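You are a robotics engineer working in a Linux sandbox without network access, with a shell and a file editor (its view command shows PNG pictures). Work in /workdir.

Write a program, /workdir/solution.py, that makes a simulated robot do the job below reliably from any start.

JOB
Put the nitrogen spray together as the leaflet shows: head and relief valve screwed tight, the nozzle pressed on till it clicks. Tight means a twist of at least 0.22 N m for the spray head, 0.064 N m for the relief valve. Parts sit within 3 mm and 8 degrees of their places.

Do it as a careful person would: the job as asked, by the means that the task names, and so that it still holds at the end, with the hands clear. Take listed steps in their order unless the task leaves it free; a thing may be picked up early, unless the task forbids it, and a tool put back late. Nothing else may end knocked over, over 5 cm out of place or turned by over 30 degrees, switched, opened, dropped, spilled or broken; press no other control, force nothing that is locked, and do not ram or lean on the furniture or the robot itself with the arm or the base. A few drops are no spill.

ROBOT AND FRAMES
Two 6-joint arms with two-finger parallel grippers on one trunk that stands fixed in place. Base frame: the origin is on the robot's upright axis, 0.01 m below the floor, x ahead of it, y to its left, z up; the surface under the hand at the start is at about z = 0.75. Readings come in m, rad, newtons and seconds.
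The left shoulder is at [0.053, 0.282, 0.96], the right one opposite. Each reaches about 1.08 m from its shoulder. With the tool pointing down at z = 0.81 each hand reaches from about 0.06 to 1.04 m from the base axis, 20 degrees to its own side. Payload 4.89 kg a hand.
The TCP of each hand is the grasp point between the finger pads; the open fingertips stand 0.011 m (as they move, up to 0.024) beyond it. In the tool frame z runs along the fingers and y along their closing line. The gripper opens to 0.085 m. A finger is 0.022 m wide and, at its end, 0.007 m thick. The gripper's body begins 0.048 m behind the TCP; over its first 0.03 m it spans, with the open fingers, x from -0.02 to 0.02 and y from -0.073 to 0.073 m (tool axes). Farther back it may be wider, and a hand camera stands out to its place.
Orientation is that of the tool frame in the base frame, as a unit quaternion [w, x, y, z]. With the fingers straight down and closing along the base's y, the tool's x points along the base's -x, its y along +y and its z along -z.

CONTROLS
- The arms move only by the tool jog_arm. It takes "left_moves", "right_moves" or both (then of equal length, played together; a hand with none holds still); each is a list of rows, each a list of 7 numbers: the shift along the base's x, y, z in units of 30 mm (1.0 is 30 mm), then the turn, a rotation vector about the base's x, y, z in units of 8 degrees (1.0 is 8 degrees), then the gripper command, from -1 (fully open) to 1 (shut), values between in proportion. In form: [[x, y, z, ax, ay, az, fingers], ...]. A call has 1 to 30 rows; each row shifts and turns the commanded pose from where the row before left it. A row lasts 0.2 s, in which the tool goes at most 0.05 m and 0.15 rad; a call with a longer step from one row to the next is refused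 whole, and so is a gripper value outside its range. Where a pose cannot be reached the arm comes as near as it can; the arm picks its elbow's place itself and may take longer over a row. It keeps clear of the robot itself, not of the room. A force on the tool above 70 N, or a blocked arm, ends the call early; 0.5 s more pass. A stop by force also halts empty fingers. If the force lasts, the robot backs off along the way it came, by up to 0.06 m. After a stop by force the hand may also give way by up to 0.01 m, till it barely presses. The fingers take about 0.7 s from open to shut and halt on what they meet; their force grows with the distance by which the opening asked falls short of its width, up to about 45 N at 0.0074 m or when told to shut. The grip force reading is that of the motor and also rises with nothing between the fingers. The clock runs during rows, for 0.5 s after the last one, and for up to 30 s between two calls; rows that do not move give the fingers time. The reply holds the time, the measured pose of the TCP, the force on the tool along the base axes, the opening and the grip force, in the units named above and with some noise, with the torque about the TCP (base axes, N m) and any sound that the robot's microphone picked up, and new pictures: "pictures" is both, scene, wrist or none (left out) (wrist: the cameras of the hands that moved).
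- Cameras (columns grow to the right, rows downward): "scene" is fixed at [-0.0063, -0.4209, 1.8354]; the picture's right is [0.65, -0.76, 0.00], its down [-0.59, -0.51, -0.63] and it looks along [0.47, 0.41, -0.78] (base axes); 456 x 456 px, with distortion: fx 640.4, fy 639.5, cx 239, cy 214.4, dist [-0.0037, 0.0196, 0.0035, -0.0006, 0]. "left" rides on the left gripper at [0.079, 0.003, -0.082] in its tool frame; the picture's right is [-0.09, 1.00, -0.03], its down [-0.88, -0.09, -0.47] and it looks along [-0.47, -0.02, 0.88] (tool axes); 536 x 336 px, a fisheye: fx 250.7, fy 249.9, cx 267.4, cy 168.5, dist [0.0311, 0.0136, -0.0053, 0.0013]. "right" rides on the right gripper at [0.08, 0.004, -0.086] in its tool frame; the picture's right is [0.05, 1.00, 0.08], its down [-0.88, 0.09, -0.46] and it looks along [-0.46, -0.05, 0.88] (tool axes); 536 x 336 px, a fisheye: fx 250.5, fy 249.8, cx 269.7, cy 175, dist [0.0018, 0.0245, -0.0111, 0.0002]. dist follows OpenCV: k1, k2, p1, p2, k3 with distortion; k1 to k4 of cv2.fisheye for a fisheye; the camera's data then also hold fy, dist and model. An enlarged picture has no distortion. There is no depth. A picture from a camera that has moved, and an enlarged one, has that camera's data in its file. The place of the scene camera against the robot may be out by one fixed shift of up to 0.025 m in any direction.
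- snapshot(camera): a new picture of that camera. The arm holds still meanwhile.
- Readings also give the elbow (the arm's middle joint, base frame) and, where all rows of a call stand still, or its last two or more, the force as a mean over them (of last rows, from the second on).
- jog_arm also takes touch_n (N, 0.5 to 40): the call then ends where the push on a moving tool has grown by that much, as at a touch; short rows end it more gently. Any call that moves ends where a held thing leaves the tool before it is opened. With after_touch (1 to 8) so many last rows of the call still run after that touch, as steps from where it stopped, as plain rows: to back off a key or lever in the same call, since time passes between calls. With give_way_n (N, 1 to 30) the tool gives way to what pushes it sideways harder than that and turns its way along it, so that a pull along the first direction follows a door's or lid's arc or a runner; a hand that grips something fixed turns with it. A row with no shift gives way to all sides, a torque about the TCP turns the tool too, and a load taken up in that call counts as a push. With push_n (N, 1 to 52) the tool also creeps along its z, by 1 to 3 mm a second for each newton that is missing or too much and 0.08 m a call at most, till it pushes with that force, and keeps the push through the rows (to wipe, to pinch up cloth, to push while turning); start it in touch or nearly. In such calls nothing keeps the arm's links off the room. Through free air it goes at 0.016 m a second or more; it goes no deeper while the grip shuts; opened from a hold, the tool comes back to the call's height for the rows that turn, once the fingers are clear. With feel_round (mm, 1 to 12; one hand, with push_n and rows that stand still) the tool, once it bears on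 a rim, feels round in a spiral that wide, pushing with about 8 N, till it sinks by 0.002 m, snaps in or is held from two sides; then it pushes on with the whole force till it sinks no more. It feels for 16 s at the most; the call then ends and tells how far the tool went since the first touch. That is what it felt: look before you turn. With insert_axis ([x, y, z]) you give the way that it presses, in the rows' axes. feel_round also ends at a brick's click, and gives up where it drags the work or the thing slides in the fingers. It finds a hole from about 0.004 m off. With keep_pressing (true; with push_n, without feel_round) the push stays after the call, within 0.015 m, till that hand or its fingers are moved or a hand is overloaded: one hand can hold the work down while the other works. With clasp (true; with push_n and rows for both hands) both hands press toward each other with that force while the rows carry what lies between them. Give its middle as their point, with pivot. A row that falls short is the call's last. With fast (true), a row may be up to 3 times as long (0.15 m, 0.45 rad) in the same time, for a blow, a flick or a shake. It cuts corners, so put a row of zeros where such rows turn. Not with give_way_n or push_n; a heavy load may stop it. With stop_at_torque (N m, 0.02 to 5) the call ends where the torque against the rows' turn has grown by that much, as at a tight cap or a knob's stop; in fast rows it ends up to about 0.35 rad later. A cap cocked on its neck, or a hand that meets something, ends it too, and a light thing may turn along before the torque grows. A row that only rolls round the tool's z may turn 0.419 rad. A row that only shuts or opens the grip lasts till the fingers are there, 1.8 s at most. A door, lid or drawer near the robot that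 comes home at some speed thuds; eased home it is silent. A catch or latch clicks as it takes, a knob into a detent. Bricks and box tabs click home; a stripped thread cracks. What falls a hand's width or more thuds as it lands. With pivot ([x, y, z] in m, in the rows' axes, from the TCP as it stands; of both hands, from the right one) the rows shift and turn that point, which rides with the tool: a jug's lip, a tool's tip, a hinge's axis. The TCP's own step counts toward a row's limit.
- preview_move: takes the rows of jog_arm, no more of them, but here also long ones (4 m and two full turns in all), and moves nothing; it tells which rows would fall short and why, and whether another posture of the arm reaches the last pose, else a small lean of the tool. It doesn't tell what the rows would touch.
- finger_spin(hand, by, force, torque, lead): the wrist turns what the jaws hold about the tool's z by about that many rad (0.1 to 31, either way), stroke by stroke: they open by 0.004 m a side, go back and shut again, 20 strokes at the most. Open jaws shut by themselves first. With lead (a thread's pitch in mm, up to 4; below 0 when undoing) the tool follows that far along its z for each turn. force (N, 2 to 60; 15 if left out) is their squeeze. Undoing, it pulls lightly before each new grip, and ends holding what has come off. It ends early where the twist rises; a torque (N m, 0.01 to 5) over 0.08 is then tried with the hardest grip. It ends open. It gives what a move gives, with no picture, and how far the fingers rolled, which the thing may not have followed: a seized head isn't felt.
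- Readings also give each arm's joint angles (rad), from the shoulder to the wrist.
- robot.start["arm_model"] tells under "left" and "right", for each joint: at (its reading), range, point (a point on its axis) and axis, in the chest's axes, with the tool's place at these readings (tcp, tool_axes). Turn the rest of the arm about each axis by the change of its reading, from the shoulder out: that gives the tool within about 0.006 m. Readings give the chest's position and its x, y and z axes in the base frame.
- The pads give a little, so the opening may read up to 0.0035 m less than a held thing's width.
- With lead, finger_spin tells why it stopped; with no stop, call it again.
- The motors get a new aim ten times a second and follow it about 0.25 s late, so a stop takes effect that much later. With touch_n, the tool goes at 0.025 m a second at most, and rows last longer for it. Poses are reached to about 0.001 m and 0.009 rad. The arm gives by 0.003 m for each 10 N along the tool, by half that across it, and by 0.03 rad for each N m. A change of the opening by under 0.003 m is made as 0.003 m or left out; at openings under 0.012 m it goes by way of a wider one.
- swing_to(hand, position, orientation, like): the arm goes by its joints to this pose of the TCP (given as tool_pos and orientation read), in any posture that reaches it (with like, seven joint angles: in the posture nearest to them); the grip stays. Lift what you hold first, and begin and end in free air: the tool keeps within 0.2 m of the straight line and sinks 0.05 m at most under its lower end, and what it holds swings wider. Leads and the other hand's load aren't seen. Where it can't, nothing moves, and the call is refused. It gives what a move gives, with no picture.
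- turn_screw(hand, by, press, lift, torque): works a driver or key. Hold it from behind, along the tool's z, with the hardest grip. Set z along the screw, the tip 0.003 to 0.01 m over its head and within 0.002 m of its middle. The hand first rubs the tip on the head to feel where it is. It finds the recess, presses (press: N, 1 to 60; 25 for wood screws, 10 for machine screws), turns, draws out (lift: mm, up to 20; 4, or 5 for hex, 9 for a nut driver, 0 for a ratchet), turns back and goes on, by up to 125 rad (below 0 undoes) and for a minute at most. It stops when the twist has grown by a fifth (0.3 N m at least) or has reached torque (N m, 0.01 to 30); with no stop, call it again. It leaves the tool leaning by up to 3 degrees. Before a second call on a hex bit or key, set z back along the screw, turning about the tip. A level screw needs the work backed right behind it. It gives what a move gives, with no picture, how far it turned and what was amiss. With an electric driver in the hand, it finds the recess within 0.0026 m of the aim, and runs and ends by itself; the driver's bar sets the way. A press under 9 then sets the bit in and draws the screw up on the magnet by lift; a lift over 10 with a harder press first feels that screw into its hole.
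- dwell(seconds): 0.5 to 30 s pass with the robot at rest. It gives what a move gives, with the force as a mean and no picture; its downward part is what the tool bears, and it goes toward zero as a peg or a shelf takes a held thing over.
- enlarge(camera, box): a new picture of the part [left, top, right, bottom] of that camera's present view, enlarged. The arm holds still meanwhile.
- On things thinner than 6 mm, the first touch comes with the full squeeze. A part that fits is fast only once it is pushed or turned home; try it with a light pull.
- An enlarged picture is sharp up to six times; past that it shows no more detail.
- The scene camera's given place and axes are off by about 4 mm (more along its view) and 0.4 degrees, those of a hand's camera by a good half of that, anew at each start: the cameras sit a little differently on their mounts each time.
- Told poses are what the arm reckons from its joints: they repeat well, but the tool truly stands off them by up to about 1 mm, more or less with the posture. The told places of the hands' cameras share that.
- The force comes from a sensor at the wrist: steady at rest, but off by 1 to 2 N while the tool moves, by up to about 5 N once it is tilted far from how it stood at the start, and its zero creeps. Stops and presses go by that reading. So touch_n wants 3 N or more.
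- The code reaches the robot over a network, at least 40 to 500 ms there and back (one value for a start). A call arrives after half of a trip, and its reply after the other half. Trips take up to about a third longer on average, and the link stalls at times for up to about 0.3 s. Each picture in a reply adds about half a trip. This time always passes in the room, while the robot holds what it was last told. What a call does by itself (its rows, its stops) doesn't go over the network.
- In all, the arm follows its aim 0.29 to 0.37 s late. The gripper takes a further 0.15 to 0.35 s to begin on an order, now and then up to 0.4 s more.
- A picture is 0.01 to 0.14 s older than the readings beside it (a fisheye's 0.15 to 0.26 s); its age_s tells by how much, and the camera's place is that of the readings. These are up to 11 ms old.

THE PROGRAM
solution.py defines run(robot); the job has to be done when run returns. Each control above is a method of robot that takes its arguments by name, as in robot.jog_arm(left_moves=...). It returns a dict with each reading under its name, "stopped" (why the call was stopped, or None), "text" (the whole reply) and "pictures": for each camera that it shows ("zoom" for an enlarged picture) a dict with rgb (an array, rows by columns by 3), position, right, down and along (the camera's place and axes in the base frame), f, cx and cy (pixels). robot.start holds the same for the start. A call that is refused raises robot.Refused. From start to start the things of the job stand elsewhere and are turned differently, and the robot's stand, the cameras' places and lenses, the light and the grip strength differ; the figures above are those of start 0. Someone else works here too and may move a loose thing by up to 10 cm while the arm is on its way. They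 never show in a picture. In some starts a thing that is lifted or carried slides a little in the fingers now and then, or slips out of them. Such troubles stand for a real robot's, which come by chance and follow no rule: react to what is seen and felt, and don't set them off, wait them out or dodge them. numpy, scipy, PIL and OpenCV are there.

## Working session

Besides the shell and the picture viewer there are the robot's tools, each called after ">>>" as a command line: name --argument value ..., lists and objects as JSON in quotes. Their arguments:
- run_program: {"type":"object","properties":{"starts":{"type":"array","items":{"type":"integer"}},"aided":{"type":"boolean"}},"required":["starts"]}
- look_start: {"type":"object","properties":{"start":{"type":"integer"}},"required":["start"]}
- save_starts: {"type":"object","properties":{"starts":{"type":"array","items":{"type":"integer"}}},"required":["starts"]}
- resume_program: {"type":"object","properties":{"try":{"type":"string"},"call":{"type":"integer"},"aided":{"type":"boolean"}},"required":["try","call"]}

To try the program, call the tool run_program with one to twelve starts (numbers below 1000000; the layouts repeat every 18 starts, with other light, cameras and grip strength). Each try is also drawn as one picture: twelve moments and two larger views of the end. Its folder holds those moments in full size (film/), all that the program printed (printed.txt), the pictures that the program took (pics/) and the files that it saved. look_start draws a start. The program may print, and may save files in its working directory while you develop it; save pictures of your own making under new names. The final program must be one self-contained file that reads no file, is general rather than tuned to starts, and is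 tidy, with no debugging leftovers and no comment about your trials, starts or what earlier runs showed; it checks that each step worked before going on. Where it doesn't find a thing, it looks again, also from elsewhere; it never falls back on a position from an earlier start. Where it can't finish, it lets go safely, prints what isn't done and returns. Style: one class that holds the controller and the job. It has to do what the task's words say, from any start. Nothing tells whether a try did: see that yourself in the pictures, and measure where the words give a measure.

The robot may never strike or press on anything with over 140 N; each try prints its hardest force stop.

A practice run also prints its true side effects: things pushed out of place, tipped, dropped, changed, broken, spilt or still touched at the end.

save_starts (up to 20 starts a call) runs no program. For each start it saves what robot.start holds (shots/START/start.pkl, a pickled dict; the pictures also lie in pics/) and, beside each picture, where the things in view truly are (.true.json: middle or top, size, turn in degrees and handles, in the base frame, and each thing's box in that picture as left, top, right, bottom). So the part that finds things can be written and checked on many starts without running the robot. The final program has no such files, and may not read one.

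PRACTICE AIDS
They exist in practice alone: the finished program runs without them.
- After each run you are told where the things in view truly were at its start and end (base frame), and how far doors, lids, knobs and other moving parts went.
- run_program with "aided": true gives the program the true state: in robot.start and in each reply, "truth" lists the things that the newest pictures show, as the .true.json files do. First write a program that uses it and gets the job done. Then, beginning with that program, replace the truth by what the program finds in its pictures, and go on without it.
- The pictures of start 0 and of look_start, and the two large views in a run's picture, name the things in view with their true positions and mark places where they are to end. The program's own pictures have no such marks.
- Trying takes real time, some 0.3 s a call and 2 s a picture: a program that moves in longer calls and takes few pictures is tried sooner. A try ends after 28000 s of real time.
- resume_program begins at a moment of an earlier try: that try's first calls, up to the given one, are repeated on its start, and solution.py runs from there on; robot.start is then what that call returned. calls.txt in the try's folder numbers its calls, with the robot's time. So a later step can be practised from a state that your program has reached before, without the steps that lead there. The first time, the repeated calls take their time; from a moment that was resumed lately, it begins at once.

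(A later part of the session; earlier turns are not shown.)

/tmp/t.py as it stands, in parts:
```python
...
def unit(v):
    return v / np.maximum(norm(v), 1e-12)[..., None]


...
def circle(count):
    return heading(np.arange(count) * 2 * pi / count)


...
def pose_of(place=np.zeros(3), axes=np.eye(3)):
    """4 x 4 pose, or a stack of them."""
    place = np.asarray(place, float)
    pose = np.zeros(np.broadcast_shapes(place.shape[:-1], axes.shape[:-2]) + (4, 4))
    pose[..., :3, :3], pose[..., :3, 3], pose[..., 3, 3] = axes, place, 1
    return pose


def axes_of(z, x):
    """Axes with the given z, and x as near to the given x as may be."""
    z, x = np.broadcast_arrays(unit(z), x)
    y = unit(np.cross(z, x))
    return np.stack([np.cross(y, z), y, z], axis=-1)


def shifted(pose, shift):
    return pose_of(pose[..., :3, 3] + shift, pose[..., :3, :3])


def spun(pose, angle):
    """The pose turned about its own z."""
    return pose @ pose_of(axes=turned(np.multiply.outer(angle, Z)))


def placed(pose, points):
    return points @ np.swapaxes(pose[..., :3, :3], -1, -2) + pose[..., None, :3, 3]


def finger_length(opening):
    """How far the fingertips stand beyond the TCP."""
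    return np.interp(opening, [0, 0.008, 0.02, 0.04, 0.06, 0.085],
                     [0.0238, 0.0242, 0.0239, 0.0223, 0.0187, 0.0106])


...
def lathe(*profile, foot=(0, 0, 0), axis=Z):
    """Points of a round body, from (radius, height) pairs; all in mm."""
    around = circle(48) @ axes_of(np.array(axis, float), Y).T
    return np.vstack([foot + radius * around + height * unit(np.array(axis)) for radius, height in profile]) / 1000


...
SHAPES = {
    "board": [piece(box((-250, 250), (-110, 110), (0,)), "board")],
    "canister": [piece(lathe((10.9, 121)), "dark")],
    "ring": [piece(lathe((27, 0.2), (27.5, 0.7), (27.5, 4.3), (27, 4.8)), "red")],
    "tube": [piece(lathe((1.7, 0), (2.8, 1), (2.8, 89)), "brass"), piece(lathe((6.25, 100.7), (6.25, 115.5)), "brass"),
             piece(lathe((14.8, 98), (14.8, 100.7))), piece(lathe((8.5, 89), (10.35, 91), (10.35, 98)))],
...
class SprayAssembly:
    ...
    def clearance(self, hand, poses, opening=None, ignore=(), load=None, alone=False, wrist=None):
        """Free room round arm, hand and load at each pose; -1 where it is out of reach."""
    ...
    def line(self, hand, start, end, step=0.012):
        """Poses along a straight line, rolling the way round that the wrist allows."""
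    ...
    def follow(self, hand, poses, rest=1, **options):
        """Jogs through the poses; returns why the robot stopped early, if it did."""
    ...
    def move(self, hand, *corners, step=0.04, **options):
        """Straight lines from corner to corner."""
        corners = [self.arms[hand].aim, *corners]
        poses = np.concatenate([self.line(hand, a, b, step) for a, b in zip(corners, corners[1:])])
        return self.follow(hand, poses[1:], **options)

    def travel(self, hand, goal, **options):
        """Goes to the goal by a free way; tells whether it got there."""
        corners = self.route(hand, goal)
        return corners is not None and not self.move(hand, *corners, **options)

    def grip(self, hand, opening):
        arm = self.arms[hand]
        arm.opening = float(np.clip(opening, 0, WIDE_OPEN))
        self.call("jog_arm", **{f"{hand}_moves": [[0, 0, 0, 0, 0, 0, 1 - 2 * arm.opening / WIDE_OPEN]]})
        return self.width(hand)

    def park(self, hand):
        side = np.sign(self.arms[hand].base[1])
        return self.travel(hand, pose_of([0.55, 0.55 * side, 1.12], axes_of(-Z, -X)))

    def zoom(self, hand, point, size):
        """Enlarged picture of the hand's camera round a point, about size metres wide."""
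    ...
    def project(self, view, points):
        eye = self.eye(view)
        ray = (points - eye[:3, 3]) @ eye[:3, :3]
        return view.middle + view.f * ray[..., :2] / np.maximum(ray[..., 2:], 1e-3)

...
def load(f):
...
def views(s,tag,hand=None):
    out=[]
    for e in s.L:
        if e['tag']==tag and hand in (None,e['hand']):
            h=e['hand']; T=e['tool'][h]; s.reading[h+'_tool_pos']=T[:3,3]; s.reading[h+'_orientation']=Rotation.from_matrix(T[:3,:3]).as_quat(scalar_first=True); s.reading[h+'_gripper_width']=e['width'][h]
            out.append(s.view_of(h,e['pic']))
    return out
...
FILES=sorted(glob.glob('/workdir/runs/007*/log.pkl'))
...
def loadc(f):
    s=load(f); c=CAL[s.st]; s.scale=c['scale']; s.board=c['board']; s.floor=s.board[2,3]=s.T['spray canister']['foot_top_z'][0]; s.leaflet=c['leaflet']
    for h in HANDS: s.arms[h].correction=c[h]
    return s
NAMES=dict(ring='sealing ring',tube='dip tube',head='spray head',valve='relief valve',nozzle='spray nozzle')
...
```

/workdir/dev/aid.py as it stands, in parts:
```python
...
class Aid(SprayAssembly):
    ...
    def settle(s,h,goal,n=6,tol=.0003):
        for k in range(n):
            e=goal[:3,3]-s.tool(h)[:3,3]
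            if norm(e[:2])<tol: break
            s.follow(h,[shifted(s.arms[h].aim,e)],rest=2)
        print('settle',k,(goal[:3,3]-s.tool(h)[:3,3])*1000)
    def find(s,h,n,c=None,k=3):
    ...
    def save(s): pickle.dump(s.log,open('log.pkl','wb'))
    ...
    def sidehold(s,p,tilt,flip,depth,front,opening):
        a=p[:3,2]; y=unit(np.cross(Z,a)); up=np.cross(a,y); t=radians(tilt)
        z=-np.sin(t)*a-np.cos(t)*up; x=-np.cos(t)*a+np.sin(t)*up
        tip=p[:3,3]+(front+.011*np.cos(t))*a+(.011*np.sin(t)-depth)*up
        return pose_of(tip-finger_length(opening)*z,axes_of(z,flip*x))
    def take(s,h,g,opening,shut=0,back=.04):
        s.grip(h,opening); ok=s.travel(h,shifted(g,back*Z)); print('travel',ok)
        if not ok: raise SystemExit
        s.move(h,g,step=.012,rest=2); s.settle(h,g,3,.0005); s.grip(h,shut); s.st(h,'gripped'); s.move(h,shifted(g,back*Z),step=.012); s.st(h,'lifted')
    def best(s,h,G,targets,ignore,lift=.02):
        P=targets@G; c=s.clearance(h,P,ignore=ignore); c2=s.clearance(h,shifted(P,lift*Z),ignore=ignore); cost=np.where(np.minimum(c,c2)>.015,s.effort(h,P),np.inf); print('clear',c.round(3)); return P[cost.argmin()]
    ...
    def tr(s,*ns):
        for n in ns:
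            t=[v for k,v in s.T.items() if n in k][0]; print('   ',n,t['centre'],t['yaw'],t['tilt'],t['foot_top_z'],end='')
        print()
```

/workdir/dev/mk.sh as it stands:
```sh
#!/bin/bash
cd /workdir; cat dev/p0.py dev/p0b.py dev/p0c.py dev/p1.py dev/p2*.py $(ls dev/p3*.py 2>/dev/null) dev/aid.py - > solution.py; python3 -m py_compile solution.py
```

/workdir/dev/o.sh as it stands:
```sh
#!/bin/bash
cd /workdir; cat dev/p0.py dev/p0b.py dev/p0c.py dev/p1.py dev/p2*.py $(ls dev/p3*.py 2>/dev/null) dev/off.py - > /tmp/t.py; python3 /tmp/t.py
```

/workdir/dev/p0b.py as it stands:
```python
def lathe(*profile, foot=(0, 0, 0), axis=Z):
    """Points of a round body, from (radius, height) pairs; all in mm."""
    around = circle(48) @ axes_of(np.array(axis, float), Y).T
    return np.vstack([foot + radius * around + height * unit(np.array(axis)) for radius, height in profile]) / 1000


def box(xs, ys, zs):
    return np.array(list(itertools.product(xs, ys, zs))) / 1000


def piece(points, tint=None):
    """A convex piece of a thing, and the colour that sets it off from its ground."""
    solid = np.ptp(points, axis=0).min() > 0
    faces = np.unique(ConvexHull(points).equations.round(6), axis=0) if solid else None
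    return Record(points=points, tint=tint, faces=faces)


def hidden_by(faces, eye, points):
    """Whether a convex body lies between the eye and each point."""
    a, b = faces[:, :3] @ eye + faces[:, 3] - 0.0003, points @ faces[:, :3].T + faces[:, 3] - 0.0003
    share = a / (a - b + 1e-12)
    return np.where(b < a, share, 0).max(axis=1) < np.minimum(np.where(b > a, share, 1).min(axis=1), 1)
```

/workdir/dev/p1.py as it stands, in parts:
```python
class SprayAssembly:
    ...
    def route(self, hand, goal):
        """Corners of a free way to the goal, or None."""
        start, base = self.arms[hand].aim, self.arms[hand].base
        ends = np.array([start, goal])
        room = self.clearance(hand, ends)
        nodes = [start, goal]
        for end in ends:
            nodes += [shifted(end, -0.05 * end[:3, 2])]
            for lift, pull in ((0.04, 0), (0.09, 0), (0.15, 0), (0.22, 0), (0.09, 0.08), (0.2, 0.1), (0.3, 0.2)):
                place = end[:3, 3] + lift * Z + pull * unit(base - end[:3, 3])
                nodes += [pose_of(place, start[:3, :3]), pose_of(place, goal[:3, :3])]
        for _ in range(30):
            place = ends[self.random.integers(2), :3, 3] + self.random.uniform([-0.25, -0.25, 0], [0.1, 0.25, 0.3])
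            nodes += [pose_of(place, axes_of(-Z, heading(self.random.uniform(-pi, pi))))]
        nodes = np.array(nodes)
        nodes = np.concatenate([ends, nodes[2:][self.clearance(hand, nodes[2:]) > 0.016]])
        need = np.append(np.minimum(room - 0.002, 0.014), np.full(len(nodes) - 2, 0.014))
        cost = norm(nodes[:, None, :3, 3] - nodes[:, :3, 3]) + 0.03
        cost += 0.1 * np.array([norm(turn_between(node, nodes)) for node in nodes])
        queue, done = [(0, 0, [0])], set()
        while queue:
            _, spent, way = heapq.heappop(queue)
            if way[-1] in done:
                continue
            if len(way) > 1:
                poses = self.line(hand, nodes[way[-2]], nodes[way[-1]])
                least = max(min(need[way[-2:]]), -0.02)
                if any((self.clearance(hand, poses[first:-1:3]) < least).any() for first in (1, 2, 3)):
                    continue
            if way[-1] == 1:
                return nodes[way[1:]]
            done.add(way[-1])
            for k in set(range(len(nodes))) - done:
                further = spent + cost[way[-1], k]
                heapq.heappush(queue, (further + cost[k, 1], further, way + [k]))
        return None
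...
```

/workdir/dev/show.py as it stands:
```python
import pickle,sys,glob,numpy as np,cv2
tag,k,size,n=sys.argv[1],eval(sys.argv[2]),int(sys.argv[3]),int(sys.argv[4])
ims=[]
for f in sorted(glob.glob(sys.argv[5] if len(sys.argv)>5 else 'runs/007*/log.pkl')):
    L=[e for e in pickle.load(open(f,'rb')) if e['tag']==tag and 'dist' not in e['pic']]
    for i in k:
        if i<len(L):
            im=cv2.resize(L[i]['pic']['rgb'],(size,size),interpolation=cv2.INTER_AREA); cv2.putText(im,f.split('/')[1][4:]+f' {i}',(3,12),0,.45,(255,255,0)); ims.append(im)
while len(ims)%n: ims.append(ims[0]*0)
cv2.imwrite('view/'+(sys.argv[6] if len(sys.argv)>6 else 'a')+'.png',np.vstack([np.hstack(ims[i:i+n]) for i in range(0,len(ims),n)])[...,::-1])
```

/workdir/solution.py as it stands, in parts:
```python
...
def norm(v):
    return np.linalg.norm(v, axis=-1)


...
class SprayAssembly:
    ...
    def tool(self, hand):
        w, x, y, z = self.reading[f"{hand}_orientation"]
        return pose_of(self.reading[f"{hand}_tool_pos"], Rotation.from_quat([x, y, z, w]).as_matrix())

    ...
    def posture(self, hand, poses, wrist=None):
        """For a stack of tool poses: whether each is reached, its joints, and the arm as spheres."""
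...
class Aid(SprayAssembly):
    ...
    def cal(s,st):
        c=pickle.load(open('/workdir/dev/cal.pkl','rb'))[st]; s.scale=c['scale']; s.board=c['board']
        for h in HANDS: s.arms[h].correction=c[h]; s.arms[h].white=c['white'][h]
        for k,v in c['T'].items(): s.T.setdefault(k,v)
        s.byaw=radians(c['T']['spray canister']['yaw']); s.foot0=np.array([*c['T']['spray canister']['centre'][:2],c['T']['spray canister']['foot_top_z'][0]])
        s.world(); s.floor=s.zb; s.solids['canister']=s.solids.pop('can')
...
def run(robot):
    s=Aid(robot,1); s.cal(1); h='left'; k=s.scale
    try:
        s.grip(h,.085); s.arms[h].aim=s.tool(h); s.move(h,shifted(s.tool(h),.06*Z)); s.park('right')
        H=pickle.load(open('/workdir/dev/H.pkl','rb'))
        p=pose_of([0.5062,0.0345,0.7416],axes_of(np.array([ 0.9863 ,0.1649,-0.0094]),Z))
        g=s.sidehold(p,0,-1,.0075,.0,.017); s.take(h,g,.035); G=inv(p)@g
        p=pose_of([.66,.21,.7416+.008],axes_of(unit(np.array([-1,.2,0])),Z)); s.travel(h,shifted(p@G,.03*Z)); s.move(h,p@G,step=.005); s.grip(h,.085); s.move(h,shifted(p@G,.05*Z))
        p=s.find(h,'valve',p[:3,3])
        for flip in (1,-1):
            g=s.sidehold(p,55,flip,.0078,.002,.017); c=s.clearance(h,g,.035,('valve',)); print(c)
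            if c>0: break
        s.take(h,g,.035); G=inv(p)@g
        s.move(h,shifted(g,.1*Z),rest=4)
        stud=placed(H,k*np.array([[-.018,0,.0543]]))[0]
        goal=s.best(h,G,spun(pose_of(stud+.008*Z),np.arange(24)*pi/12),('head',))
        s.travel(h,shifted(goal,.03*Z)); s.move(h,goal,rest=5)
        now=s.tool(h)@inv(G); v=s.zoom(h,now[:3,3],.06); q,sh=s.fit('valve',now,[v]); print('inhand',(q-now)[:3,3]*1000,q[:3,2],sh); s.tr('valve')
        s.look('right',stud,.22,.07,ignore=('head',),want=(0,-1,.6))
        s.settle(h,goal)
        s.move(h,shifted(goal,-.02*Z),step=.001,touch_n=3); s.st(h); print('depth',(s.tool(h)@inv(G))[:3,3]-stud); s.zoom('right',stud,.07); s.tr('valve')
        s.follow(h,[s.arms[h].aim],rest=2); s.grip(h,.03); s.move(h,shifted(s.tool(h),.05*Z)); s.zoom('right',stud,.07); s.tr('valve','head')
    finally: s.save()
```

```bash
cd /workdir; python3 dev/show.py "" "range(3,7)" 390 4 'runs/015*/log.pkl'
```

```text
Traceback (most recent call last):
  File "/workdir/dev/show.py", line 10, in <module>
    cv2.imwrite('view/'+(sys.argv[6] if len(sys.argv)>6 else 'a')+'.png',np.vstack([np.hstack(ims[i:i+n]) for i in range(0,len(ims),n)])[...,::-1])
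                                                                         ~~~~~~~~~^^^^^^^^^^^^^^^^^^^^^^^^^^^^^^^^^^^^^^^^^^^^^^^^^^^^^^
ValueError: need at least one array to concatenate
```

```bash
cd /workdir; sed -i "s|H=pickle.load(open('/workdir/dev/H.pkl','rb'))|H=pickle.load(open('/workdir/dev/H.pkl','rb')); print(s.solids['head']); s.solids['head']=[(H[:3,3],H[:3,3]+.055*Z,.038)]|" solution.py
```

```text
(no output)
```

>>> resume_program --try "013_start1" --call 194 --aided true

```text
start 1: the program ran to its end; ended at 370 s after 8 calls; force stops 1, the hardest at 112 N; side effects: cryo head is still touched; picture: runs/016_start1/film.png
truly, at the start (base frame, m): sealing ring middle [0.61, 0.147, 0.751], turned -96.0 degrees; dip tube middle [0.711, 0.182, 0.75], turned -170.0 degrees; spray head middle [0.738, -0.026, 0.767], turned -54.0 degrees; relief valve middle [0.516, 0.036, 0.742], turned 8.0 degrees; spray nozzle middle [0.661, -0.179, 0.745], turned 153.0 degrees; spray canister middle [0.624, 0.007, 0.798], turned -87.0 degrees; blue lead middle [0.681, -0.508, 0.736]; nitrogen spray board middle [0.662, 0.009, 0.785], turned -87.0 degrees; black lead middle [0.644, 0.521, 0.736]
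truly, at the end (base frame, m): sealing ring middle [0.575, 0.022, 0.845], turned -51.0 degrees; spray head middle [0.566, 0.031, 0.871], turned -47.0 degrees; relief valve middle [0.516, 0.036, 0.742], turned 8.0 degrees; spray nozzle middle [0.661, -0.179, 0.745], turned 153.0 degrees; spray canister middle [0.593, 0.012, 0.806], turned -124.0 degrees; nitrogen spray board middle [0.662, 0.009, 0.785], turned -87.0 degrees; nitrogen spray leaflet middle [0.915, -0.002, 0.862], turned -79.0 degrees; red plug middle [0.565, -0.629, 0.74], turned 164.0 degrees; red lead middle [0.466, -0.607, 0.736]; red plug middle [0.56, -0.67, 0.74], turned 125.0 degrees; blue plug middle [0.664, -0.614, 0.74], turned 44.0 degrees; blue lead middle [0.681, -0.508, 0.736]; blue plug middle [0.708, -0.612, 0.74], turned 34.0 degrees
[(array([0.627, 0.012, 0.843]), array([0.627, 0.012, 0.899]), 0.04)]
STOP stopped in row 11 (left hand): the force on the tool passed its limit at 112 N (the readings are from after the stop); the commanded pose is now the measured one
TEXT ['stops so far: 1, the hardest at 112 N']
travel False
```

```bash
cd /workdir; python3 dev/show.py "" "range(3,7)" 390 4 'runs/016*/log.pkl'
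```

```text
Traceback (most recent call last):
  File "/workdir/dev/show.py", line 10, in <module>
    cv2.imwrite('view/'+(sys.argv[6] if len(sys.argv)>6 else 'a')+'.png',np.vstack([np.hstack(ims[i:i+n]) for i in range(0,len(ims),n)])[...,::-1])
                                                                         ~~~~~~~~~^^^^^^^^^^^^^^^^^^^^^^^^^^^^^^^^^^^^^^^^^^^^^^^^^^^^^^
ValueError: need at least one array to concatenate
```

```bash
cd /workdir; (sed -n '/def sidehold/,/return pose_of/p' dev/aid.py | sed 's/^    //'; cat <<'E'
s=loadc('/workdir/runs/007_start1/log.pkl'); H=pickle.load(open('/workdir/dev/H.pkl','rb')); s.solids['head']=[(H[:3,3],H[:3,3]+.055*Z,.038)]
p=pose_of([0.5062,0.0345,0.7416],axes_of(np.array([ 0.9863 ,0.1649,-0.0094]),Z))
for flip in (1,-1): print(flip,s.clearance('left',shifted(sidehold(s,p,0,flip,.0075,0,.017),.04*Z),.035,alone=True))
E
) | dev/o.sh
```

```text
1 [0.0274]
-1 [-0.0139]
```

```bash
cd /workdir; python3 - <<'E'
for f in ('dev/p1.py','solution.py'):
    p=open(f).read()
    p=p.replace("""        room = self.clearance(hand, ends)
        nodes = [start, goal]""","""        room = self.clearance(hand, ends)
        if room[1] < 0.003:
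            return None
        nodes = [start, goal]""")
    p=p.replace("""        need = np.append(np.minimum(room - 0.002, 0.014), np.full(len(nodes) - 2, 0.014))
""","")
    p=p.replace("""                least = max(min(need[way[-2:]]), -0.02)
                if any((self.clearance(hand, poses[first:-1:3]) < least).any() for first in (1, 2, 3)):""","""                gone = norm(poses[:, None, :3, 3] - ends[:, :3, 3])
                need = np.minimum((np.where(room > -1, room, 0) - 0.002 + 0.06 * gone).min(axis=1), 0.014)
                if any((self.clearance(hand, poses[k:-1:3]) < need[k:-1:3]).any() for k in (1, 2, 3)):""")
    p=p.replace("g=s.sidehold(p,0,-1,.0075,.0,.017)","g=s.sidehold(p,0,1,.0075,.0,.017)")
    open(f,'w').write(p)
E
```

```text
(no output)
```

>>> resume_program --try "013_start1" --call 194 --aided true

```text
start 1: the program crashed; ended at 424 s after 22 calls; force stops 0; side effects: none; picture: runs/017_start1/film.png
truly, at the start (base frame, m): sealing ring middle [0.61, 0.147, 0.751], turned -96.0 degrees; dip tube middle [0.711, 0.182, 0.75], turned -170.0 degrees; spray head middle [0.738, -0.026, 0.767], turned -54.0 degrees; relief valve middle [0.516, 0.036, 0.742], turned 8.0 degrees; spray nozzle middle [0.661, -0.179, 0.745], turned 153.0 degrees; spray canister middle [0.624, 0.007, 0.798], turned -87.0 degrees; blue lead middle [0.681, -0.508, 0.736]; nitrogen spray board middle [0.662, 0.009, 0.785], turned -87.0 degrees; black lead middle [0.644, 0.521, 0.736]
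truly, at the end (base frame, m): sealing ring middle [0.625, 0.007, 0.842], turned -29.0 degrees; spray head middle [0.627, 0.012, 0.871], turned -26.0 degrees; relief valve middle [0.653, 0.222, 0.749], turned 83.0 degrees; spray nozzle middle [0.661, -0.179, 0.745], turned 153.0 degrees; spray canister middle [0.625, 0.007, 0.798], turned -106.0 degrees; nitrogen spray board middle [0.662, 0.009, 0.785], turned -87.0 degrees; nitrogen spray leaflet middle [0.915, -0.002, 0.862], turned -79.0 degrees; red plug middle [0.565, -0.629, 0.74], turned 164.0 degrees; red lead middle [0.466, -0.607, 0.736]; red plug middle [0.56, -0.67, 0.74], turned 125.0 degrees; blue plug middle [0.664, -0.614, 0.74], turned 44.0 degrees; blue lead middle [0.681, -0.508, 0.736]; blue plug middle [0.708, -0.612, 0.74], turned 34.0 degrees
[(array([0.627, 0.012, 0.843]), array([0.627, 0.012, 0.899]), 0.04)]
travel True
settle 2 [-0.9983  0.0394 -0.8291]
gripped t 380.6 [0.5181 0.0364 0.7587] yaw -170.5 err [ 0.1933 -0.9575  0.9165] F [0.8, 0.5, 0.3] T [-0.08, 0.11, 0.0] w 0.0168 40.4
lifted t 382.4 [0.5174 0.0358 0.7984] yaw -170.5 err [ 0.1983 -0.5394  0.4291] F [0.8, 0.5, -0.8] T [-0.07, 0.12, -0.01] w 0.0168 41.0
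no way
no way
no way
Traceback (most recent call last):
  File "solution.py", line 771, in run
    p=s.find(h,'valve',p[:3,3])
  File "solution.py", line 714, in find
    else: p,sh=s.recognise(n,V,c)
               ~~~~~~~~~~~^^^^^^^
  File "solution.py", line 661, in recognise
    fits = [self.fit(name, pose, views, reaches=(0.005, 0.003, 0.002))
            ~~~~~~~~^^^^^^^^^^^^^^^^^^^^^^^^^^^^^^^^^^^^^^^^^^^^^^^^^^
  File "solution.py", line 516, in fit
    valid, errors, step = np.vstack(found)[:, 6], misfits(still), still
                          ~~~~~~~~~^^^^^^^
ValueError: need at least one array to concatenate
```

```bash
cd /workdir; python3 dev/show.py "" "range(3,7)" 390 4 'runs/017*/log.pkl'
```

```text
Traceback (most recent call last):
  File "/workdir/dev/show.py", line 10, in <module>
    cv2.imwrite('view/'+(sys.argv[6] if len(sys.argv)>6 else 'a')+'.png',np.vstack([np.hstack(ims[i:i+n]) for i in range(0,len(ims),n)])[...,::-1])
                                                                         ~~~~~~~~~^^^^^^^^^^^^^^^^^^^^^^^^^^^^^^^^^^^^^^^^^^^^^^^^^^^^^^
ValueError: need at least one array to concatenate
```

```bash
cd /workdir; cp solution.py /tmp/valve_exp.py; dev/mk.sh <<'E'
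def run(robot):
    s=Aid(robot,1); s.cal(1); h='left'; k=s.scale
    print(s.reading['left_joint angles'],s.tool(h),s.clearance(h,s.tool(h)),s.posture(h,s.tool(h)[None])[:2])
E
```

```text
(no output)
```

>>> resume_program --try "017_start1" --call 216 --aided true

```text
start 1: the program ran to its end; ended at 421 s after 3 calls; force stops 0; side effects: none; picture: runs/018_start1/film.png
truly, at the start (base frame, m): sealing ring middle [0.61, 0.147, 0.751], turned -96.0 degrees; dip tube middle [0.711, 0.182, 0.75], turned -170.0 degrees; spray head middle [0.738, -0.026, 0.767], turned -54.0 degrees; relief valve middle [0.516, 0.036, 0.742], turned 8.0 degrees; spray nozzle middle [0.661, -0.179, 0.745], turned 153.0 degrees; spray canister middle [0.624, 0.007, 0.798], turned -87.0 degrees; blue lead middle [0.681, -0.508, 0.736]; nitrogen spray board middle [0.662, 0.009, 0.785], turned -87.0 degrees; black lead middle [0.644, 0.521, 0.736]
truly, at the end (base frame, m): sealing ring middle [0.625, 0.007, 0.842], turned -29.0 degrees; spray head middle [0.627, 0.012, 0.871], turned -26.0 degrees; relief valve middle [0.526, 0.056, 0.743], turned -127.0 degrees; spray nozzle middle [0.661, -0.179, 0.745], turned 153.0 degrees; spray canister middle [0.625, 0.007, 0.798], turned -106.0 degrees; nitrogen spray board middle [0.662, 0.009, 0.785], turned -87.0 degrees; nitrogen spray leaflet middle [0.915, -0.002, 0.862], turned -79.0 degrees; black lead middle [0.644, 0.521, 0.736]; red plug middle [0.565, -0.629, 0.74], turned 164.0 degrees; red lead middle [0.466, -0.607, 0.736]; red plug middle [0.56, -0.67, 0.74], turned 125.0 degrees; blue plug middle [0.664, -0.614, 0.74], turned 44.0 degrees; blue lead middle [0.681, -0.508, 0.736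]; blue plug middle [0.708, -0.612, 0.74], turned 34.0 degrees; black plug middle [0.63, 0.618, 0.74], turned 145.0 degrees; black plug middle [0.649, 0.629, 0.74], turned 47.0 degrees
[0.168, 0.527, 0.0, 1.791, 2.327, 1.578, 2.759] [[ 0.8519 -0.5236  0.0099  0.633 ]
 [-0.5236 -0.8519  0.0055  0.1894]
 [ 0.0055 -0.0099 -0.9999  0.8195]
 [ 0.      0.      0.      1.    ]] [0.047] (array([ True]), array([[ 0.1672,  0.5273, -0.    ,  1.7915,  2.3277,  1.5779,  2.7577]]))
```

```bash
cd /workdir; cp /tmp/valve_exp.py solution.py; sed -i 's/unit(np.array(\[-1,.2,0\]))/unit(np.array([-.5,1,0]))/' solution.py
```

```text
(no output)
```

>>> resume_program --try "013_start1" --call 194 --aided true

```text
start 1: the program ran to its end; ended at 442 s after 45 calls; force stops 0; side effects: none; picture: runs/019_start1/film.png
truly, at the start (base frame, m): sealing ring middle [0.61, 0.147, 0.751], turned -96.0 degrees; dip tube middle [0.711, 0.182, 0.75], turned -170.0 degrees; spray head middle [0.738, -0.026, 0.767], turned -54.0 degrees; relief valve middle [0.516, 0.036, 0.742], turned 8.0 degrees; spray nozzle middle [0.661, -0.179, 0.745], turned 153.0 degrees; spray canister middle [0.624, 0.007, 0.798], turned -87.0 degrees; blue lead middle [0.681, -0.508, 0.736]; nitrogen spray board middle [0.662, 0.009, 0.785], turned -87.0 degrees; black lead middle [0.644, 0.521, 0.736]
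truly, at the end (base frame, m): sealing ring middle [0.625, 0.007, 0.842], turned -29.0 degrees; spray head middle [0.627, 0.011, 0.871], turned -26.0 degrees; relief valve middle [0.61, 0.014, 0.902], turned 125.0 degrees; spray nozzle middle [0.661, -0.179, 0.745], turned 153.0 degrees; spray canister middle [0.625, 0.007, 0.798], turned -106.0 degrees; nitrogen spray board middle [0.662, 0.009, 0.785], turned -87.0 degrees; nitrogen spray leaflet middle [0.915, -0.002, 0.862], turned -79.0 degrees
[(array([0.627, 0.012, 0.843]), array([0.627, 0.012, 0.899]), 0.04)]
travel True
settle 0 [-0.1983 -0.1606 -0.3291]
gripped t 376.1 [0.5174 0.0365 0.7584] yaw -170.5 err [0.1983 0.1606 0.4291] F [0.7, 0.8, 1.4] T [-0.13, 0.08, -0.01] w 0.0168 40.4
lifted t 377.9 [0.5175 0.0362 0.7987] yaw -170.5 err [ 0.2983 -0.1394  0.7291] F [0.3, -0.2, -0.7] T [0.02, 0.05, -0.01] w 0.0168 40.4
found valve [0.6599 0.2105 0.7493] [-0.4531  0.8899 -0.0523] 0.82 {'name': 'relief valve', 'centre': [0.655, 0.219, 0.749], 'size': [0.017, 0.017, 0.021], 'yaw': -165.0, 'tilt': 92, 'foot_top_z': [0.739, 0.759]}
[0.0164]
travel True
settle 1 [0.3485 0.3079 0.341 ]
gripped t 408.4 [0.6465 0.2359 0.7627] yaw -63.0 err [0.003  0.3841 0.618 ] F [-1.4, 2.9, 0.6] T [-0.27, -0.17, 0.03] w 0.0168 40.7
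lifted t 410.2 [0.6468 0.2367 0.8032] yaw -62.9 err [-0.0485  0.5921  0.459 ] F [-1.1, 3.1, -1.7] T [-0.36, -0.12, -0.06] w 0.0168 41.0
clear [ 0.052  0.052  0.052  0.052 -1.    -1.     0.052  0.052  0.052  0.052  0.052  0.052  0.052  0.052  0.052  0.052  0.052  0.052  0.052  0.052  0.052  0.052  0.052  0.052]
inhand [-1.2151  1.508  -0.1125] [-0.0823  0.0433  0.9957] 0.8493030039938365
    valve [0.609, 0.014, 0.913] 125.0 1 [0.902, 0.923]
settle 5 [0.5616 0.1703 0.4219]
STOP stopped in row 13 (left hand): the force on the tool changed by as much as was asked; the commanded pose now lies on the row's line, as far along as the tool got
 t 436.8 [0.5991 0.0252 0.9214] yaw 133.6 err [0. 0. 0.] F [0.4, 2.1, 0.5] T [-0.27, 0.0, -0.11] w 0.0168 40.6
depth [-0.0001 -0.0004 -0.0024]
    valve [0.609, 0.014, 0.902] 125.0 0 [0.892, 0.913]
    valve [0.61, 0.014, 0.902] 125.0 0 [0.892, 0.913]    head [0.627, 0.011, 0.871] -26.0 0 [0.845, 0.898]
```

```bash
cd /workdir; python3 dev/show.py "" "range(3,7)" 390 4 'runs/019*/log.pkl'
```

```text
(no output)
```

View /workdir/view/a.png

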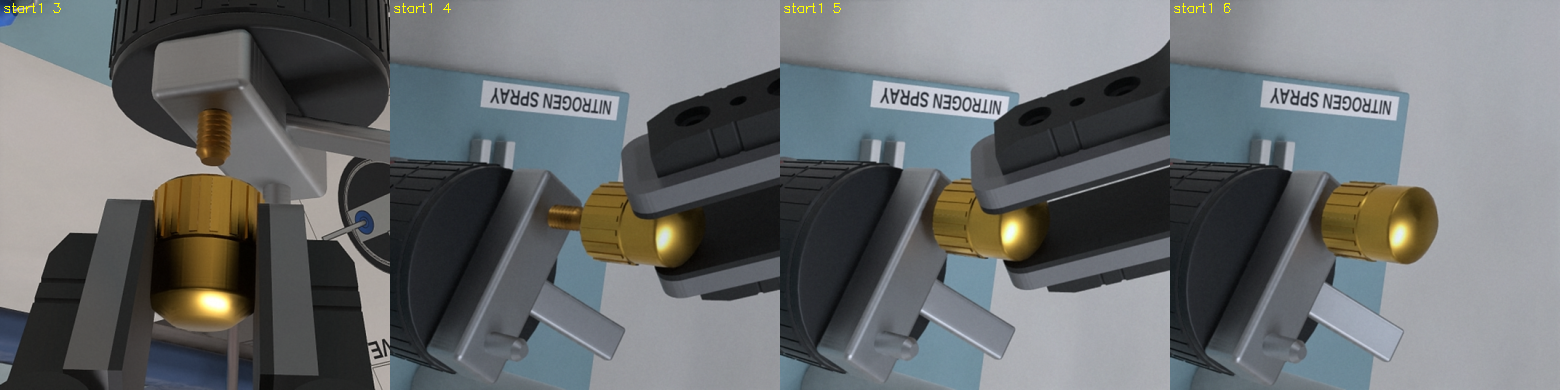

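```bash
cd /workdir; dev/mk.sh <<'E'
def run(robot):
    s=Aid(robot,1); s.cal(1); h='left'; k=s.scale
    try:
        s.grip(h,.085)
        p=s.find(h,'valve'); s.grip(h,.03)
        g=pose_of(p[:3,3]+(.005+finger_length(.017))*Z,axes_of(-Z,circle(24))); g=g[abs(s.posture(h,g)[1][:,6]*np.sign(s.arms[h].offset)+2.6).argmin()]
        s.travel(h,shifted(g,.04*Z)); s.move(h,g,step=.01); s.settle(h,g,3)
        for j in range(6):
            s.grip(h,0); s.st(h,'grip')
            for i in range(3):
                st=s.move(h,spun(s.arms[h].aim,radians(100)),step=.025,rest=3,push_n=8,stop_at_torque=.05); s.st(h)
                if st: break
            if st: break
            s.grip(h,.03); s.arms[h].aim=s.tool(h); s.move(h,g,rest=2); s.zoom(h,p[:3,3],.1); s.tr('valve','canister')
        for i in range(8):
            st=s.move(h,spun(s.arms[h].aim,radians(2)),step=.003,rest=4,push_n=8); s.st(h)
            if s.reading['left_wrist_torque'][2]>.1: break
        s.grip(h,.03); s.zoom(h,p[:3,3],.1); s.tr('valve','canister')
    finally: s.save()
E
```

```text
(no output)
```

>>> resume_program --try "019_start1" --call 239 --aided true

```text
start 1: the program ran to its end; ended at 501 s after 29 calls; force stops 0; side effects: the hand isn't clear of cryo valve; picture: runs/020_start1/film.png
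truly, at the start (base frame, m): sealing ring middle [0.61, 0.147, 0.751], turned -96.0 degrees; dip tube middle [0.711, 0.182, 0.75], turned -170.0 degrees; spray head middle [0.738, -0.026, 0.767], turned -54.0 degrees; relief valve middle [0.516, 0.036, 0.742], turned 8.0 degrees; spray nozzle middle [0.661, -0.179, 0.745], turned 153.0 degrees; spray canister middle [0.624, 0.007, 0.798], turned -87.0 degrees; blue lead middle [0.681, -0.508, 0.736]; nitrogen spray board middle [0.662, 0.009, 0.785], turned -87.0 degrees; black lead middle [0.644, 0.521, 0.736]
truly, at the end (base frame, m): sealing ring middle [0.625, 0.007, 0.842], turned -29.0 degrees; spray head middle [0.627, 0.012, 0.871], turned -26.0 degrees; relief valve middle [0.732, 0.23, 0.749], turned -7.0 degrees; spray nozzle middle [0.661, -0.179, 0.745], turned 153.0 degrees; spray canister middle [0.625, 0.007, 0.798], turned -106.0 degrees; nitrogen spray board middle [0.662, 0.009, 0.785], turned -87.0 degrees; nitrogen spray leaflet middle [0.915, -0.002, 0.862], turned -79.0 degrees; black lead middle [0.644, 0.521, 0.736]; yellow lead middle [0.563, 0.567, 0.736]
found valve [0.7402 0.2241 0.7495] [-0.3611  0.9316 -0.0419] 0.68 {'name': 'relief valve', 'centre': [0.736, 0.233, 0.749], 'size': [0.017, 0.017, 0.021], 'yaw': 9.0, 'tilt': 92, 'foot_top_z': [0.739, 0.759]}
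settle 2 [0.1452 0.5771 0.0883]
grip t 477.8 [0.7406 0.2234 0.7812] yaw -30.1 err [ 0.0193 -0.6084  2.5467] F [0.7, -0.1, 4.2] T [0.0, 0.14, 0.0] w 0.0 30.5
STOP stopped in row 5 (left hand): the held thing left the tool; the commanded pose is now the measured one
 t 479.8 [0.7411 0.2227 0.7814] yaw -50.7 err [0. 0. 0.] F [-0.2, 0.0, 0.7] T [-0.02, -0.03, 0.0] w 0.0 33.7
 t 482.2 [0.742  0.2224 0.7816] yaw -52.5 err [ 0.9 -0.3  0.2] F [-0.2, 1.1, 6.6] T [-0.07, 0.14, 0.02] w 0.0 33.1
 t 484.6 [0.7415 0.2221 0.7815] yaw -54.5 err [ 0.4 -0.6  0.1] F [-0.6, -1.4, 8.3] T [0.0, 0.12, 0.02] w 0.0 33.2
 t 487.0 [0.7415 0.2221 0.7816] yaw -56.6 err [ 0.4 -0.6  0.2] F [0.3, -1.2, 6.7] T [0.01, 0.17, -0.01] w 0.0 33.7
 t 489.4 [0.7416 0.2221 0.7816] yaw -58.4 err [ 0.5 -0.6  0.2] F [0.8, -1.3, 7.5] T [0.01, 0.25, 0.01] w 0.0 33.2
 t 491.8 [0.7421 0.2223 0.7818] yaw -60.2 err [ 1.  -0.4  0.4] F [0.3, -1.6, 7.0] T [0.07, 0.12, 0.01] w 0.0 33.4
 t 494.2 [0.7416 0.2222 0.7817] yaw -62.3 err [ 0.5 -0.5  0.3] F [0.0, -2.9, 9.0] T [0.09, 0.15, 0.01] w 0.0 33.3
 t 496.6 [0.741  0.222  0.7814] yaw -64.3 err [-0.1 -0.7  0. ] F [0.1, -1.2, 6.7] T [-0.02, 0.13, -0.01] w 0.0 33.0
 t 499.1 [0.7418 0.2221 0.7817] yaw -66.5 err [ 0.7 -0.6  0.3] F [0.1, -1.8, 6.4] T [0.02, 0.09, -0.01] w 0.0 33.2
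    valve [0.732, 0.23, 0.749] -7.0 92 [0.737, 0.761]    canister [0.625, 0.007, 0.798] -106.0 0 [0.741, 0.855]
```

```bash
cd /workdir; head -20 runs/020_start1/printed.txt
```

```text
found valve [0.7402 0.2241 0.7495] [-0.3611  0.9316 -0.0419] 0.68 {'name': 'relief valve', 'centre': [0.736, 0.233, 0.749], 'size': [0.017, 0.017, 0.021], 'yaw': 9.0, 'tilt': 92, 'foot_top_z': [0.739, 0.759]}
settle 2 [0.1452 0.5771 0.0883]
grip t 477.8 [0.7406 0.2234 0.7812] yaw -30.1 err [ 0.0193 -0.6084  2.5467] F [0.7, -0.1, 4.2] T [0.0, 0.14, 0.0] w 0.0 30.5
STOP stopped in row 5 (left hand): the held thing left the tool; the commanded pose is now the measured one
 t 479.8 [0.7411 0.2227 0.7814] yaw -50.7 err [0. 0. 0.] F [-0.2, 0.0, 0.7] T [-0.02, -0.03, 0.0] w 0.0 33.7
 t 482.2 [0.742  0.2224 0.7816] yaw -52.5 err [ 0.9 -0.3  0.2] F [-0.2, 1.1, 6.6] T [-0.07, 0.14, 0.02] w 0.0 33.1
 t 484.6 [0.7415 0.2221 0.7815] yaw -54.5 err [ 0.4 -0.6  0.1] F [-0.6, -1.4, 8.3] T [0.0, 0.12, 0.02] w 0.0 33.2
 t 487.0 [0.7415 0.2221 0.7816] yaw -56.6 err [ 0.4 -0.6  0.2] F [0.3, -1.2, 6.7] T [0.01, 0.17, -0.01] w 0.0 33.7
 t 489.4 [0.7416 0.2221 0.7816] yaw -58.4 err [ 0.5 -0.6  0.2] F [0.8, -1.3, 7.5] T [0.01, 0.25, 0.01] w 0.0 33.2
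 t 491.8 [0.7421 0.2223 0.7818] yaw -60.2 err [ 1.  -0.4  0.4] F [0.3, -1.6, 7.0] T [0.07, 0.12, 0.01] w 0.0 33.4
 t 494.2 [0.7416 0.2222 0.7817] yaw -62.3 err [ 0.5 -0.5  0.3] F [0.0, -2.9, 9.0] T [0.09, 0.15, 0.01] w 0.0 33.3
 t 496.6 [0.741  0.222  0.7814] yaw -64.3 err [-0.1 -0.7  0. ] F [0.1, -1.2, 6.7] T [-0.02, 0.13, -0.01] w 0.0 33.0
 t 499.1 [0.7418 0.2221 0.7817] yaw -66.5 err [ 0.7 -0.6  0.3] F [0.1, -1.8, 6.4] T [0.02, 0.09, -0.01] w 0.0 33.2
    valve [0.732, 0.23, 0.749] -7.0 92 [0.737, 0.761]    canister [0.625, 0.007, 0.798] -106.0 0 [0.741, 0.855]
```

```bash
cd /workdir; cat > dev/e4.py <<'E'
def run(robot):
    s=Aid(robot,1); s.cal(1); h='left'; k=s.scale
    try:
        s.grip(h,.085); s.arms[h].aim=s.tool(h); s.move(h,shifted(s.tool(h),.06*Z)); s.park('right')
        H=pickle.load(open('/workdir/dev/H.pkl','rb'))
        p=pose_of([0.5062,0.0345,0.7416],axes_of(np.array([ 0.9863 ,0.1649,-0.0094]),Z))
        g=s.sidehold(p,0,1,.0075,.0,.017); s.take(h,g,.035); G=inv(p)@g
        p=pose_of([.66,.21,.7416+.008],axes_of(unit(np.array([-.5,1,0])),Z)); s.travel(h,shifted(p@G,.03*Z)); s.move(h,p@G,step=.005); s.grip(h,.085); s.move(h,shifted(p@G,.05*Z))
        p=s.find(h,'valve',p[:3,3],2)
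        g=s.sidehold(p,55,1,.0078,.002,.017)
        s.take(h,g,.035); G=inv(p)@g
        s.move(h,shifted(g,.1*Z),rest=4)
        stud=placed(H,k*np.array([[-.018,0,.0543]]))[0]
        goal=s.best(h,G,spun(pose_of(stud+.005*Z),np.arange(24)*pi/12),('head',))
        s.travel(h,shifted(goal,.03*Z))
        for off in (.003,.002,.0012,0):
            gg=shifted(goal,off*X); s.move(h,gg,rest=3,step=.01); s.settle(h,gg)
            s.move(h,shifted(s.arms[h].aim,-.02*Z),step=.001,touch_n=3); d=(s.tool(h)@inv(G))[:3,3]-stud; print(off,'depth',d); s.zoom(h,stud,.07); s.tr('valve','head')
        s.grip(h,.03); s.move(h,shifted(s.tool(h),.05*Z))
        s.grip(h,.085); s.solids['valve']=[(stud,stud+.02*Z,.01)]
        p=s.find(h,'valve',stud,2); s.grip(h,.03)
        g=pose_of(p[:3,3]+(.002+finger_length(.017))*Z,axes_of(-Z,circle(24))); g=g[abs(s.posture(h,g)[1][:,6]*np.sign(s.arms[h].offset)+2.6).argmin()]
        assert s.travel(h,shifted(g,.04*Z)); s.move(h,g,step=.01); s.settle(h,g,3)
        for j in range(9):
            s.grip(h,0); z=s.tool(h)[2,3]
            st=s.move(h,spun(s.arms[h].aim,radians(150)),spun(s.arms[h].aim,radians(300)),step=.03,rest=3,push_n=8,stop_at_torque=.05); s.st(h,'%.1f'%((s.tool(h)[2,3]-z)*1000))
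            if st: break
            g[2,3]=s.tool(h)[2,3]
            s.grip(h,.03); s.follow(h,[s.arms[h].aim],rest=3); s.arms[h].aim=s.tool(h); s.move(h,g,rest=2); s.zoom(h,p[:3,3],.1); s.tr('valve','canister')
        for i in range(8):
            st=s.move(h,spun(s.arms[h].aim,radians(2)),step=.003,rest=4,push_n=8); s.st(h)
            if s.reading['left_wrist_torque'][2]>.12: break
        s.grip(h,.03); s.zoom(h,p[:3,3],.1); s.tr('valve','canister')
    finally: s.save()
E
dev/mk.sh < dev/e4.py
```

```text
(no output)
```

>>> resume_program --try "013_start1" --call 194 --aided true

```text
start 1: the program crashed; ended at 412 s after 22 calls; force stops 0; side effects: none; picture: runs/021_start1/film.png
truly, at the start (base frame, m): sealing ring middle [0.61, 0.147, 0.751], turned -96.0 degrees; dip tube middle [0.711, 0.182, 0.75], turned -170.0 degrees; spray head middle [0.738, -0.026, 0.767], turned -54.0 degrees; relief valve middle [0.516, 0.036, 0.742], turned 8.0 degrees; spray nozzle middle [0.661, -0.179, 0.745], turned 153.0 degrees; spray canister middle [0.624, 0.007, 0.798], turned -87.0 degrees; blue lead middle [0.681, -0.508, 0.736]; nitrogen spray board middle [0.662, 0.009, 0.785], turned -87.0 degrees; black lead middle [0.644, 0.521, 0.736]
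truly, at the end (base frame, m): sealing ring middle [0.625, 0.007, 0.842], turned -29.0 degrees; spray head middle [0.627, 0.012, 0.871], turned -26.0 degrees; relief valve middle [0.573, 0.13, 0.751], turned 2.0 degrees; spray nozzle middle [0.661, -0.179, 0.745], turned 153.0 degrees; nitrogen spray board middle [0.662, 0.009, 0.785], turned -87.0 degrees; spray canister middle [0.625, 0.007, 0.798], turned -106.0 degrees; nitrogen spray leaflet middle [0.915, -0.002, 0.862], turned -79.0 degrees; red plug middle [0.565, -0.629, 0.74], turned 164.0 degrees; red lead middle [0.466, -0.607, 0.736]; red plug middle [0.56, -0.67, 0.74], turned 125.0 degrees; blue plug middle [0.664, -0.614, 0.74], turned 44.0 degrees; blue lead middle [0.681, -0.508, 0.736]; blue plug middle [0.708, -0.612, 0.74], turned 34.0 degrees
travel True
settle 0 [ 0.2017 -0.3606 -0.5291]
gripped t 376.1 [0.517  0.0367 0.7586] yaw -170.6 err [-0.2017  0.3606  0.6291] F [0.4, 0.6, 1.4] T [-0.08, 0.07, -0.01] w 0.0168 40.4
lifted t 377.9 [0.5172 0.0364 0.7986] yaw -170.6 err [-0.0017  0.0606  0.6291] F [0.0, -0.1, -1.1] T [0.0, 0.0, -0.01] w 0.0168 40.4
STOP stopped in row 6 (left hand): the held thing left the tool; the commanded pose is now the measured one
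Traceback (most recent call last):
  File "solution.py", line 771, in run
    p=s.find(h,'valve',p[:3,3],2)
  File "solution.py", line 715, in find
    print('found',n,p[:3,3],p[:3,2],round(sh,2),s.T[N[n]]); return p
                    ~^^^^^^
TypeError: 'NoneType' object is not subscriptable
```

```bash
cd /workdir; sed -n 11,32p runs/021_start1/printed.txt | cut -c1-150
```

```text
  File "solution.py", line 771, in run
    p=s.find(h,'valve',p[:3,3],2)
  File "solution.py", line 715, in find
    print('found',n,p[:3,3],p[:3,2],round(sh,2),s.T[N[n]]); return p
                    ~^^^^^^
TypeError: 'NoneType' object is not subscriptable
```

```bash
cd /workdir; dev/o.sh <<'E'
POSE=pickle.load(open('dev/pose_true.pkl','rb'))
im=np.full((800,1500,3),255,np.uint8); col=dict(ring=(220,0,0),tube=(200,160,0),valve=(255,120,0),nozzle=(0,0,255),head=(0,0,0),bg=(0,180,180))
def P(a,b): return np.stack([400+a*200,400-b*200],-1).astype(int)
for k in np.arange(-2,2.1,.5):
    cv2.line(im,tuple(P(k,-2)),tuple(P(k,2)),(210,210,210)); cv2.line(im,tuple(P(-2,k)),tuple(P(2,k)),(210,210,210))
rng=np.random.default_rng(0); peg=[]
for j,f in enumerate(FILES):
    s=loadc(f)
    for n in NAMES:
        if (s.st,n) in ((15,'head'),(15,'tube'),(10,'tube')): continue
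        p=POSE[s.st,n][0]
        for i,v in enumerate(views(s,NAMES[n])):
            m=np.zeros(v.rgb.shape[:2],np.uint8); a=m.copy()
            def fill(m,pts,c): cv2.fillConvexPoly(m,cv2.convexHull(s.project(v,placed(p,s.scale*pts)).astype(np.int32)),c)
            fill(m,SHAPES[n][0].points,1)
            for q in SHAPES[n][1:]: fill(m,q.points,0)
            if n=='ring': fill(m,lathe((20,0),(20,5)),0)
            for q in SHAPES[n]: fill(a,q.points,1)
            L=np.log(v.rgb+12)
            for mask,c in ((cv2.erode(m,np.ones((7,7))),col[n]),(cv2.dilate(a,np.ones((61,61)))-cv2.dilate(a,np.ones((21,21))),col['bg'])):
                x=L[mask>0]
                if not len(x): continue
                x=x[rng.integers(len(x),size=120)]
                q=P(x[:,0]-x[:,1],x[:,1]-x[:,2]).clip(0,799); im[q[:,1],q[:,0]]=c
                if n=='head':
                    b=x.max(1); im[(800-(b-2.5)*250).astype(int).clip(0,799),830+j*55+i*16+rng.integers(12,size=120)]=c
                    md=int(800-(np.median(L.max(2))-2.5)*250); cv2.line(im,(830+j*55+i*16,md),(842+j*55+i*16,md),(255,0,0),2)
cv2.imwrite('view/a.png',im[...,::-1])
E
```

```text
(no output)
```

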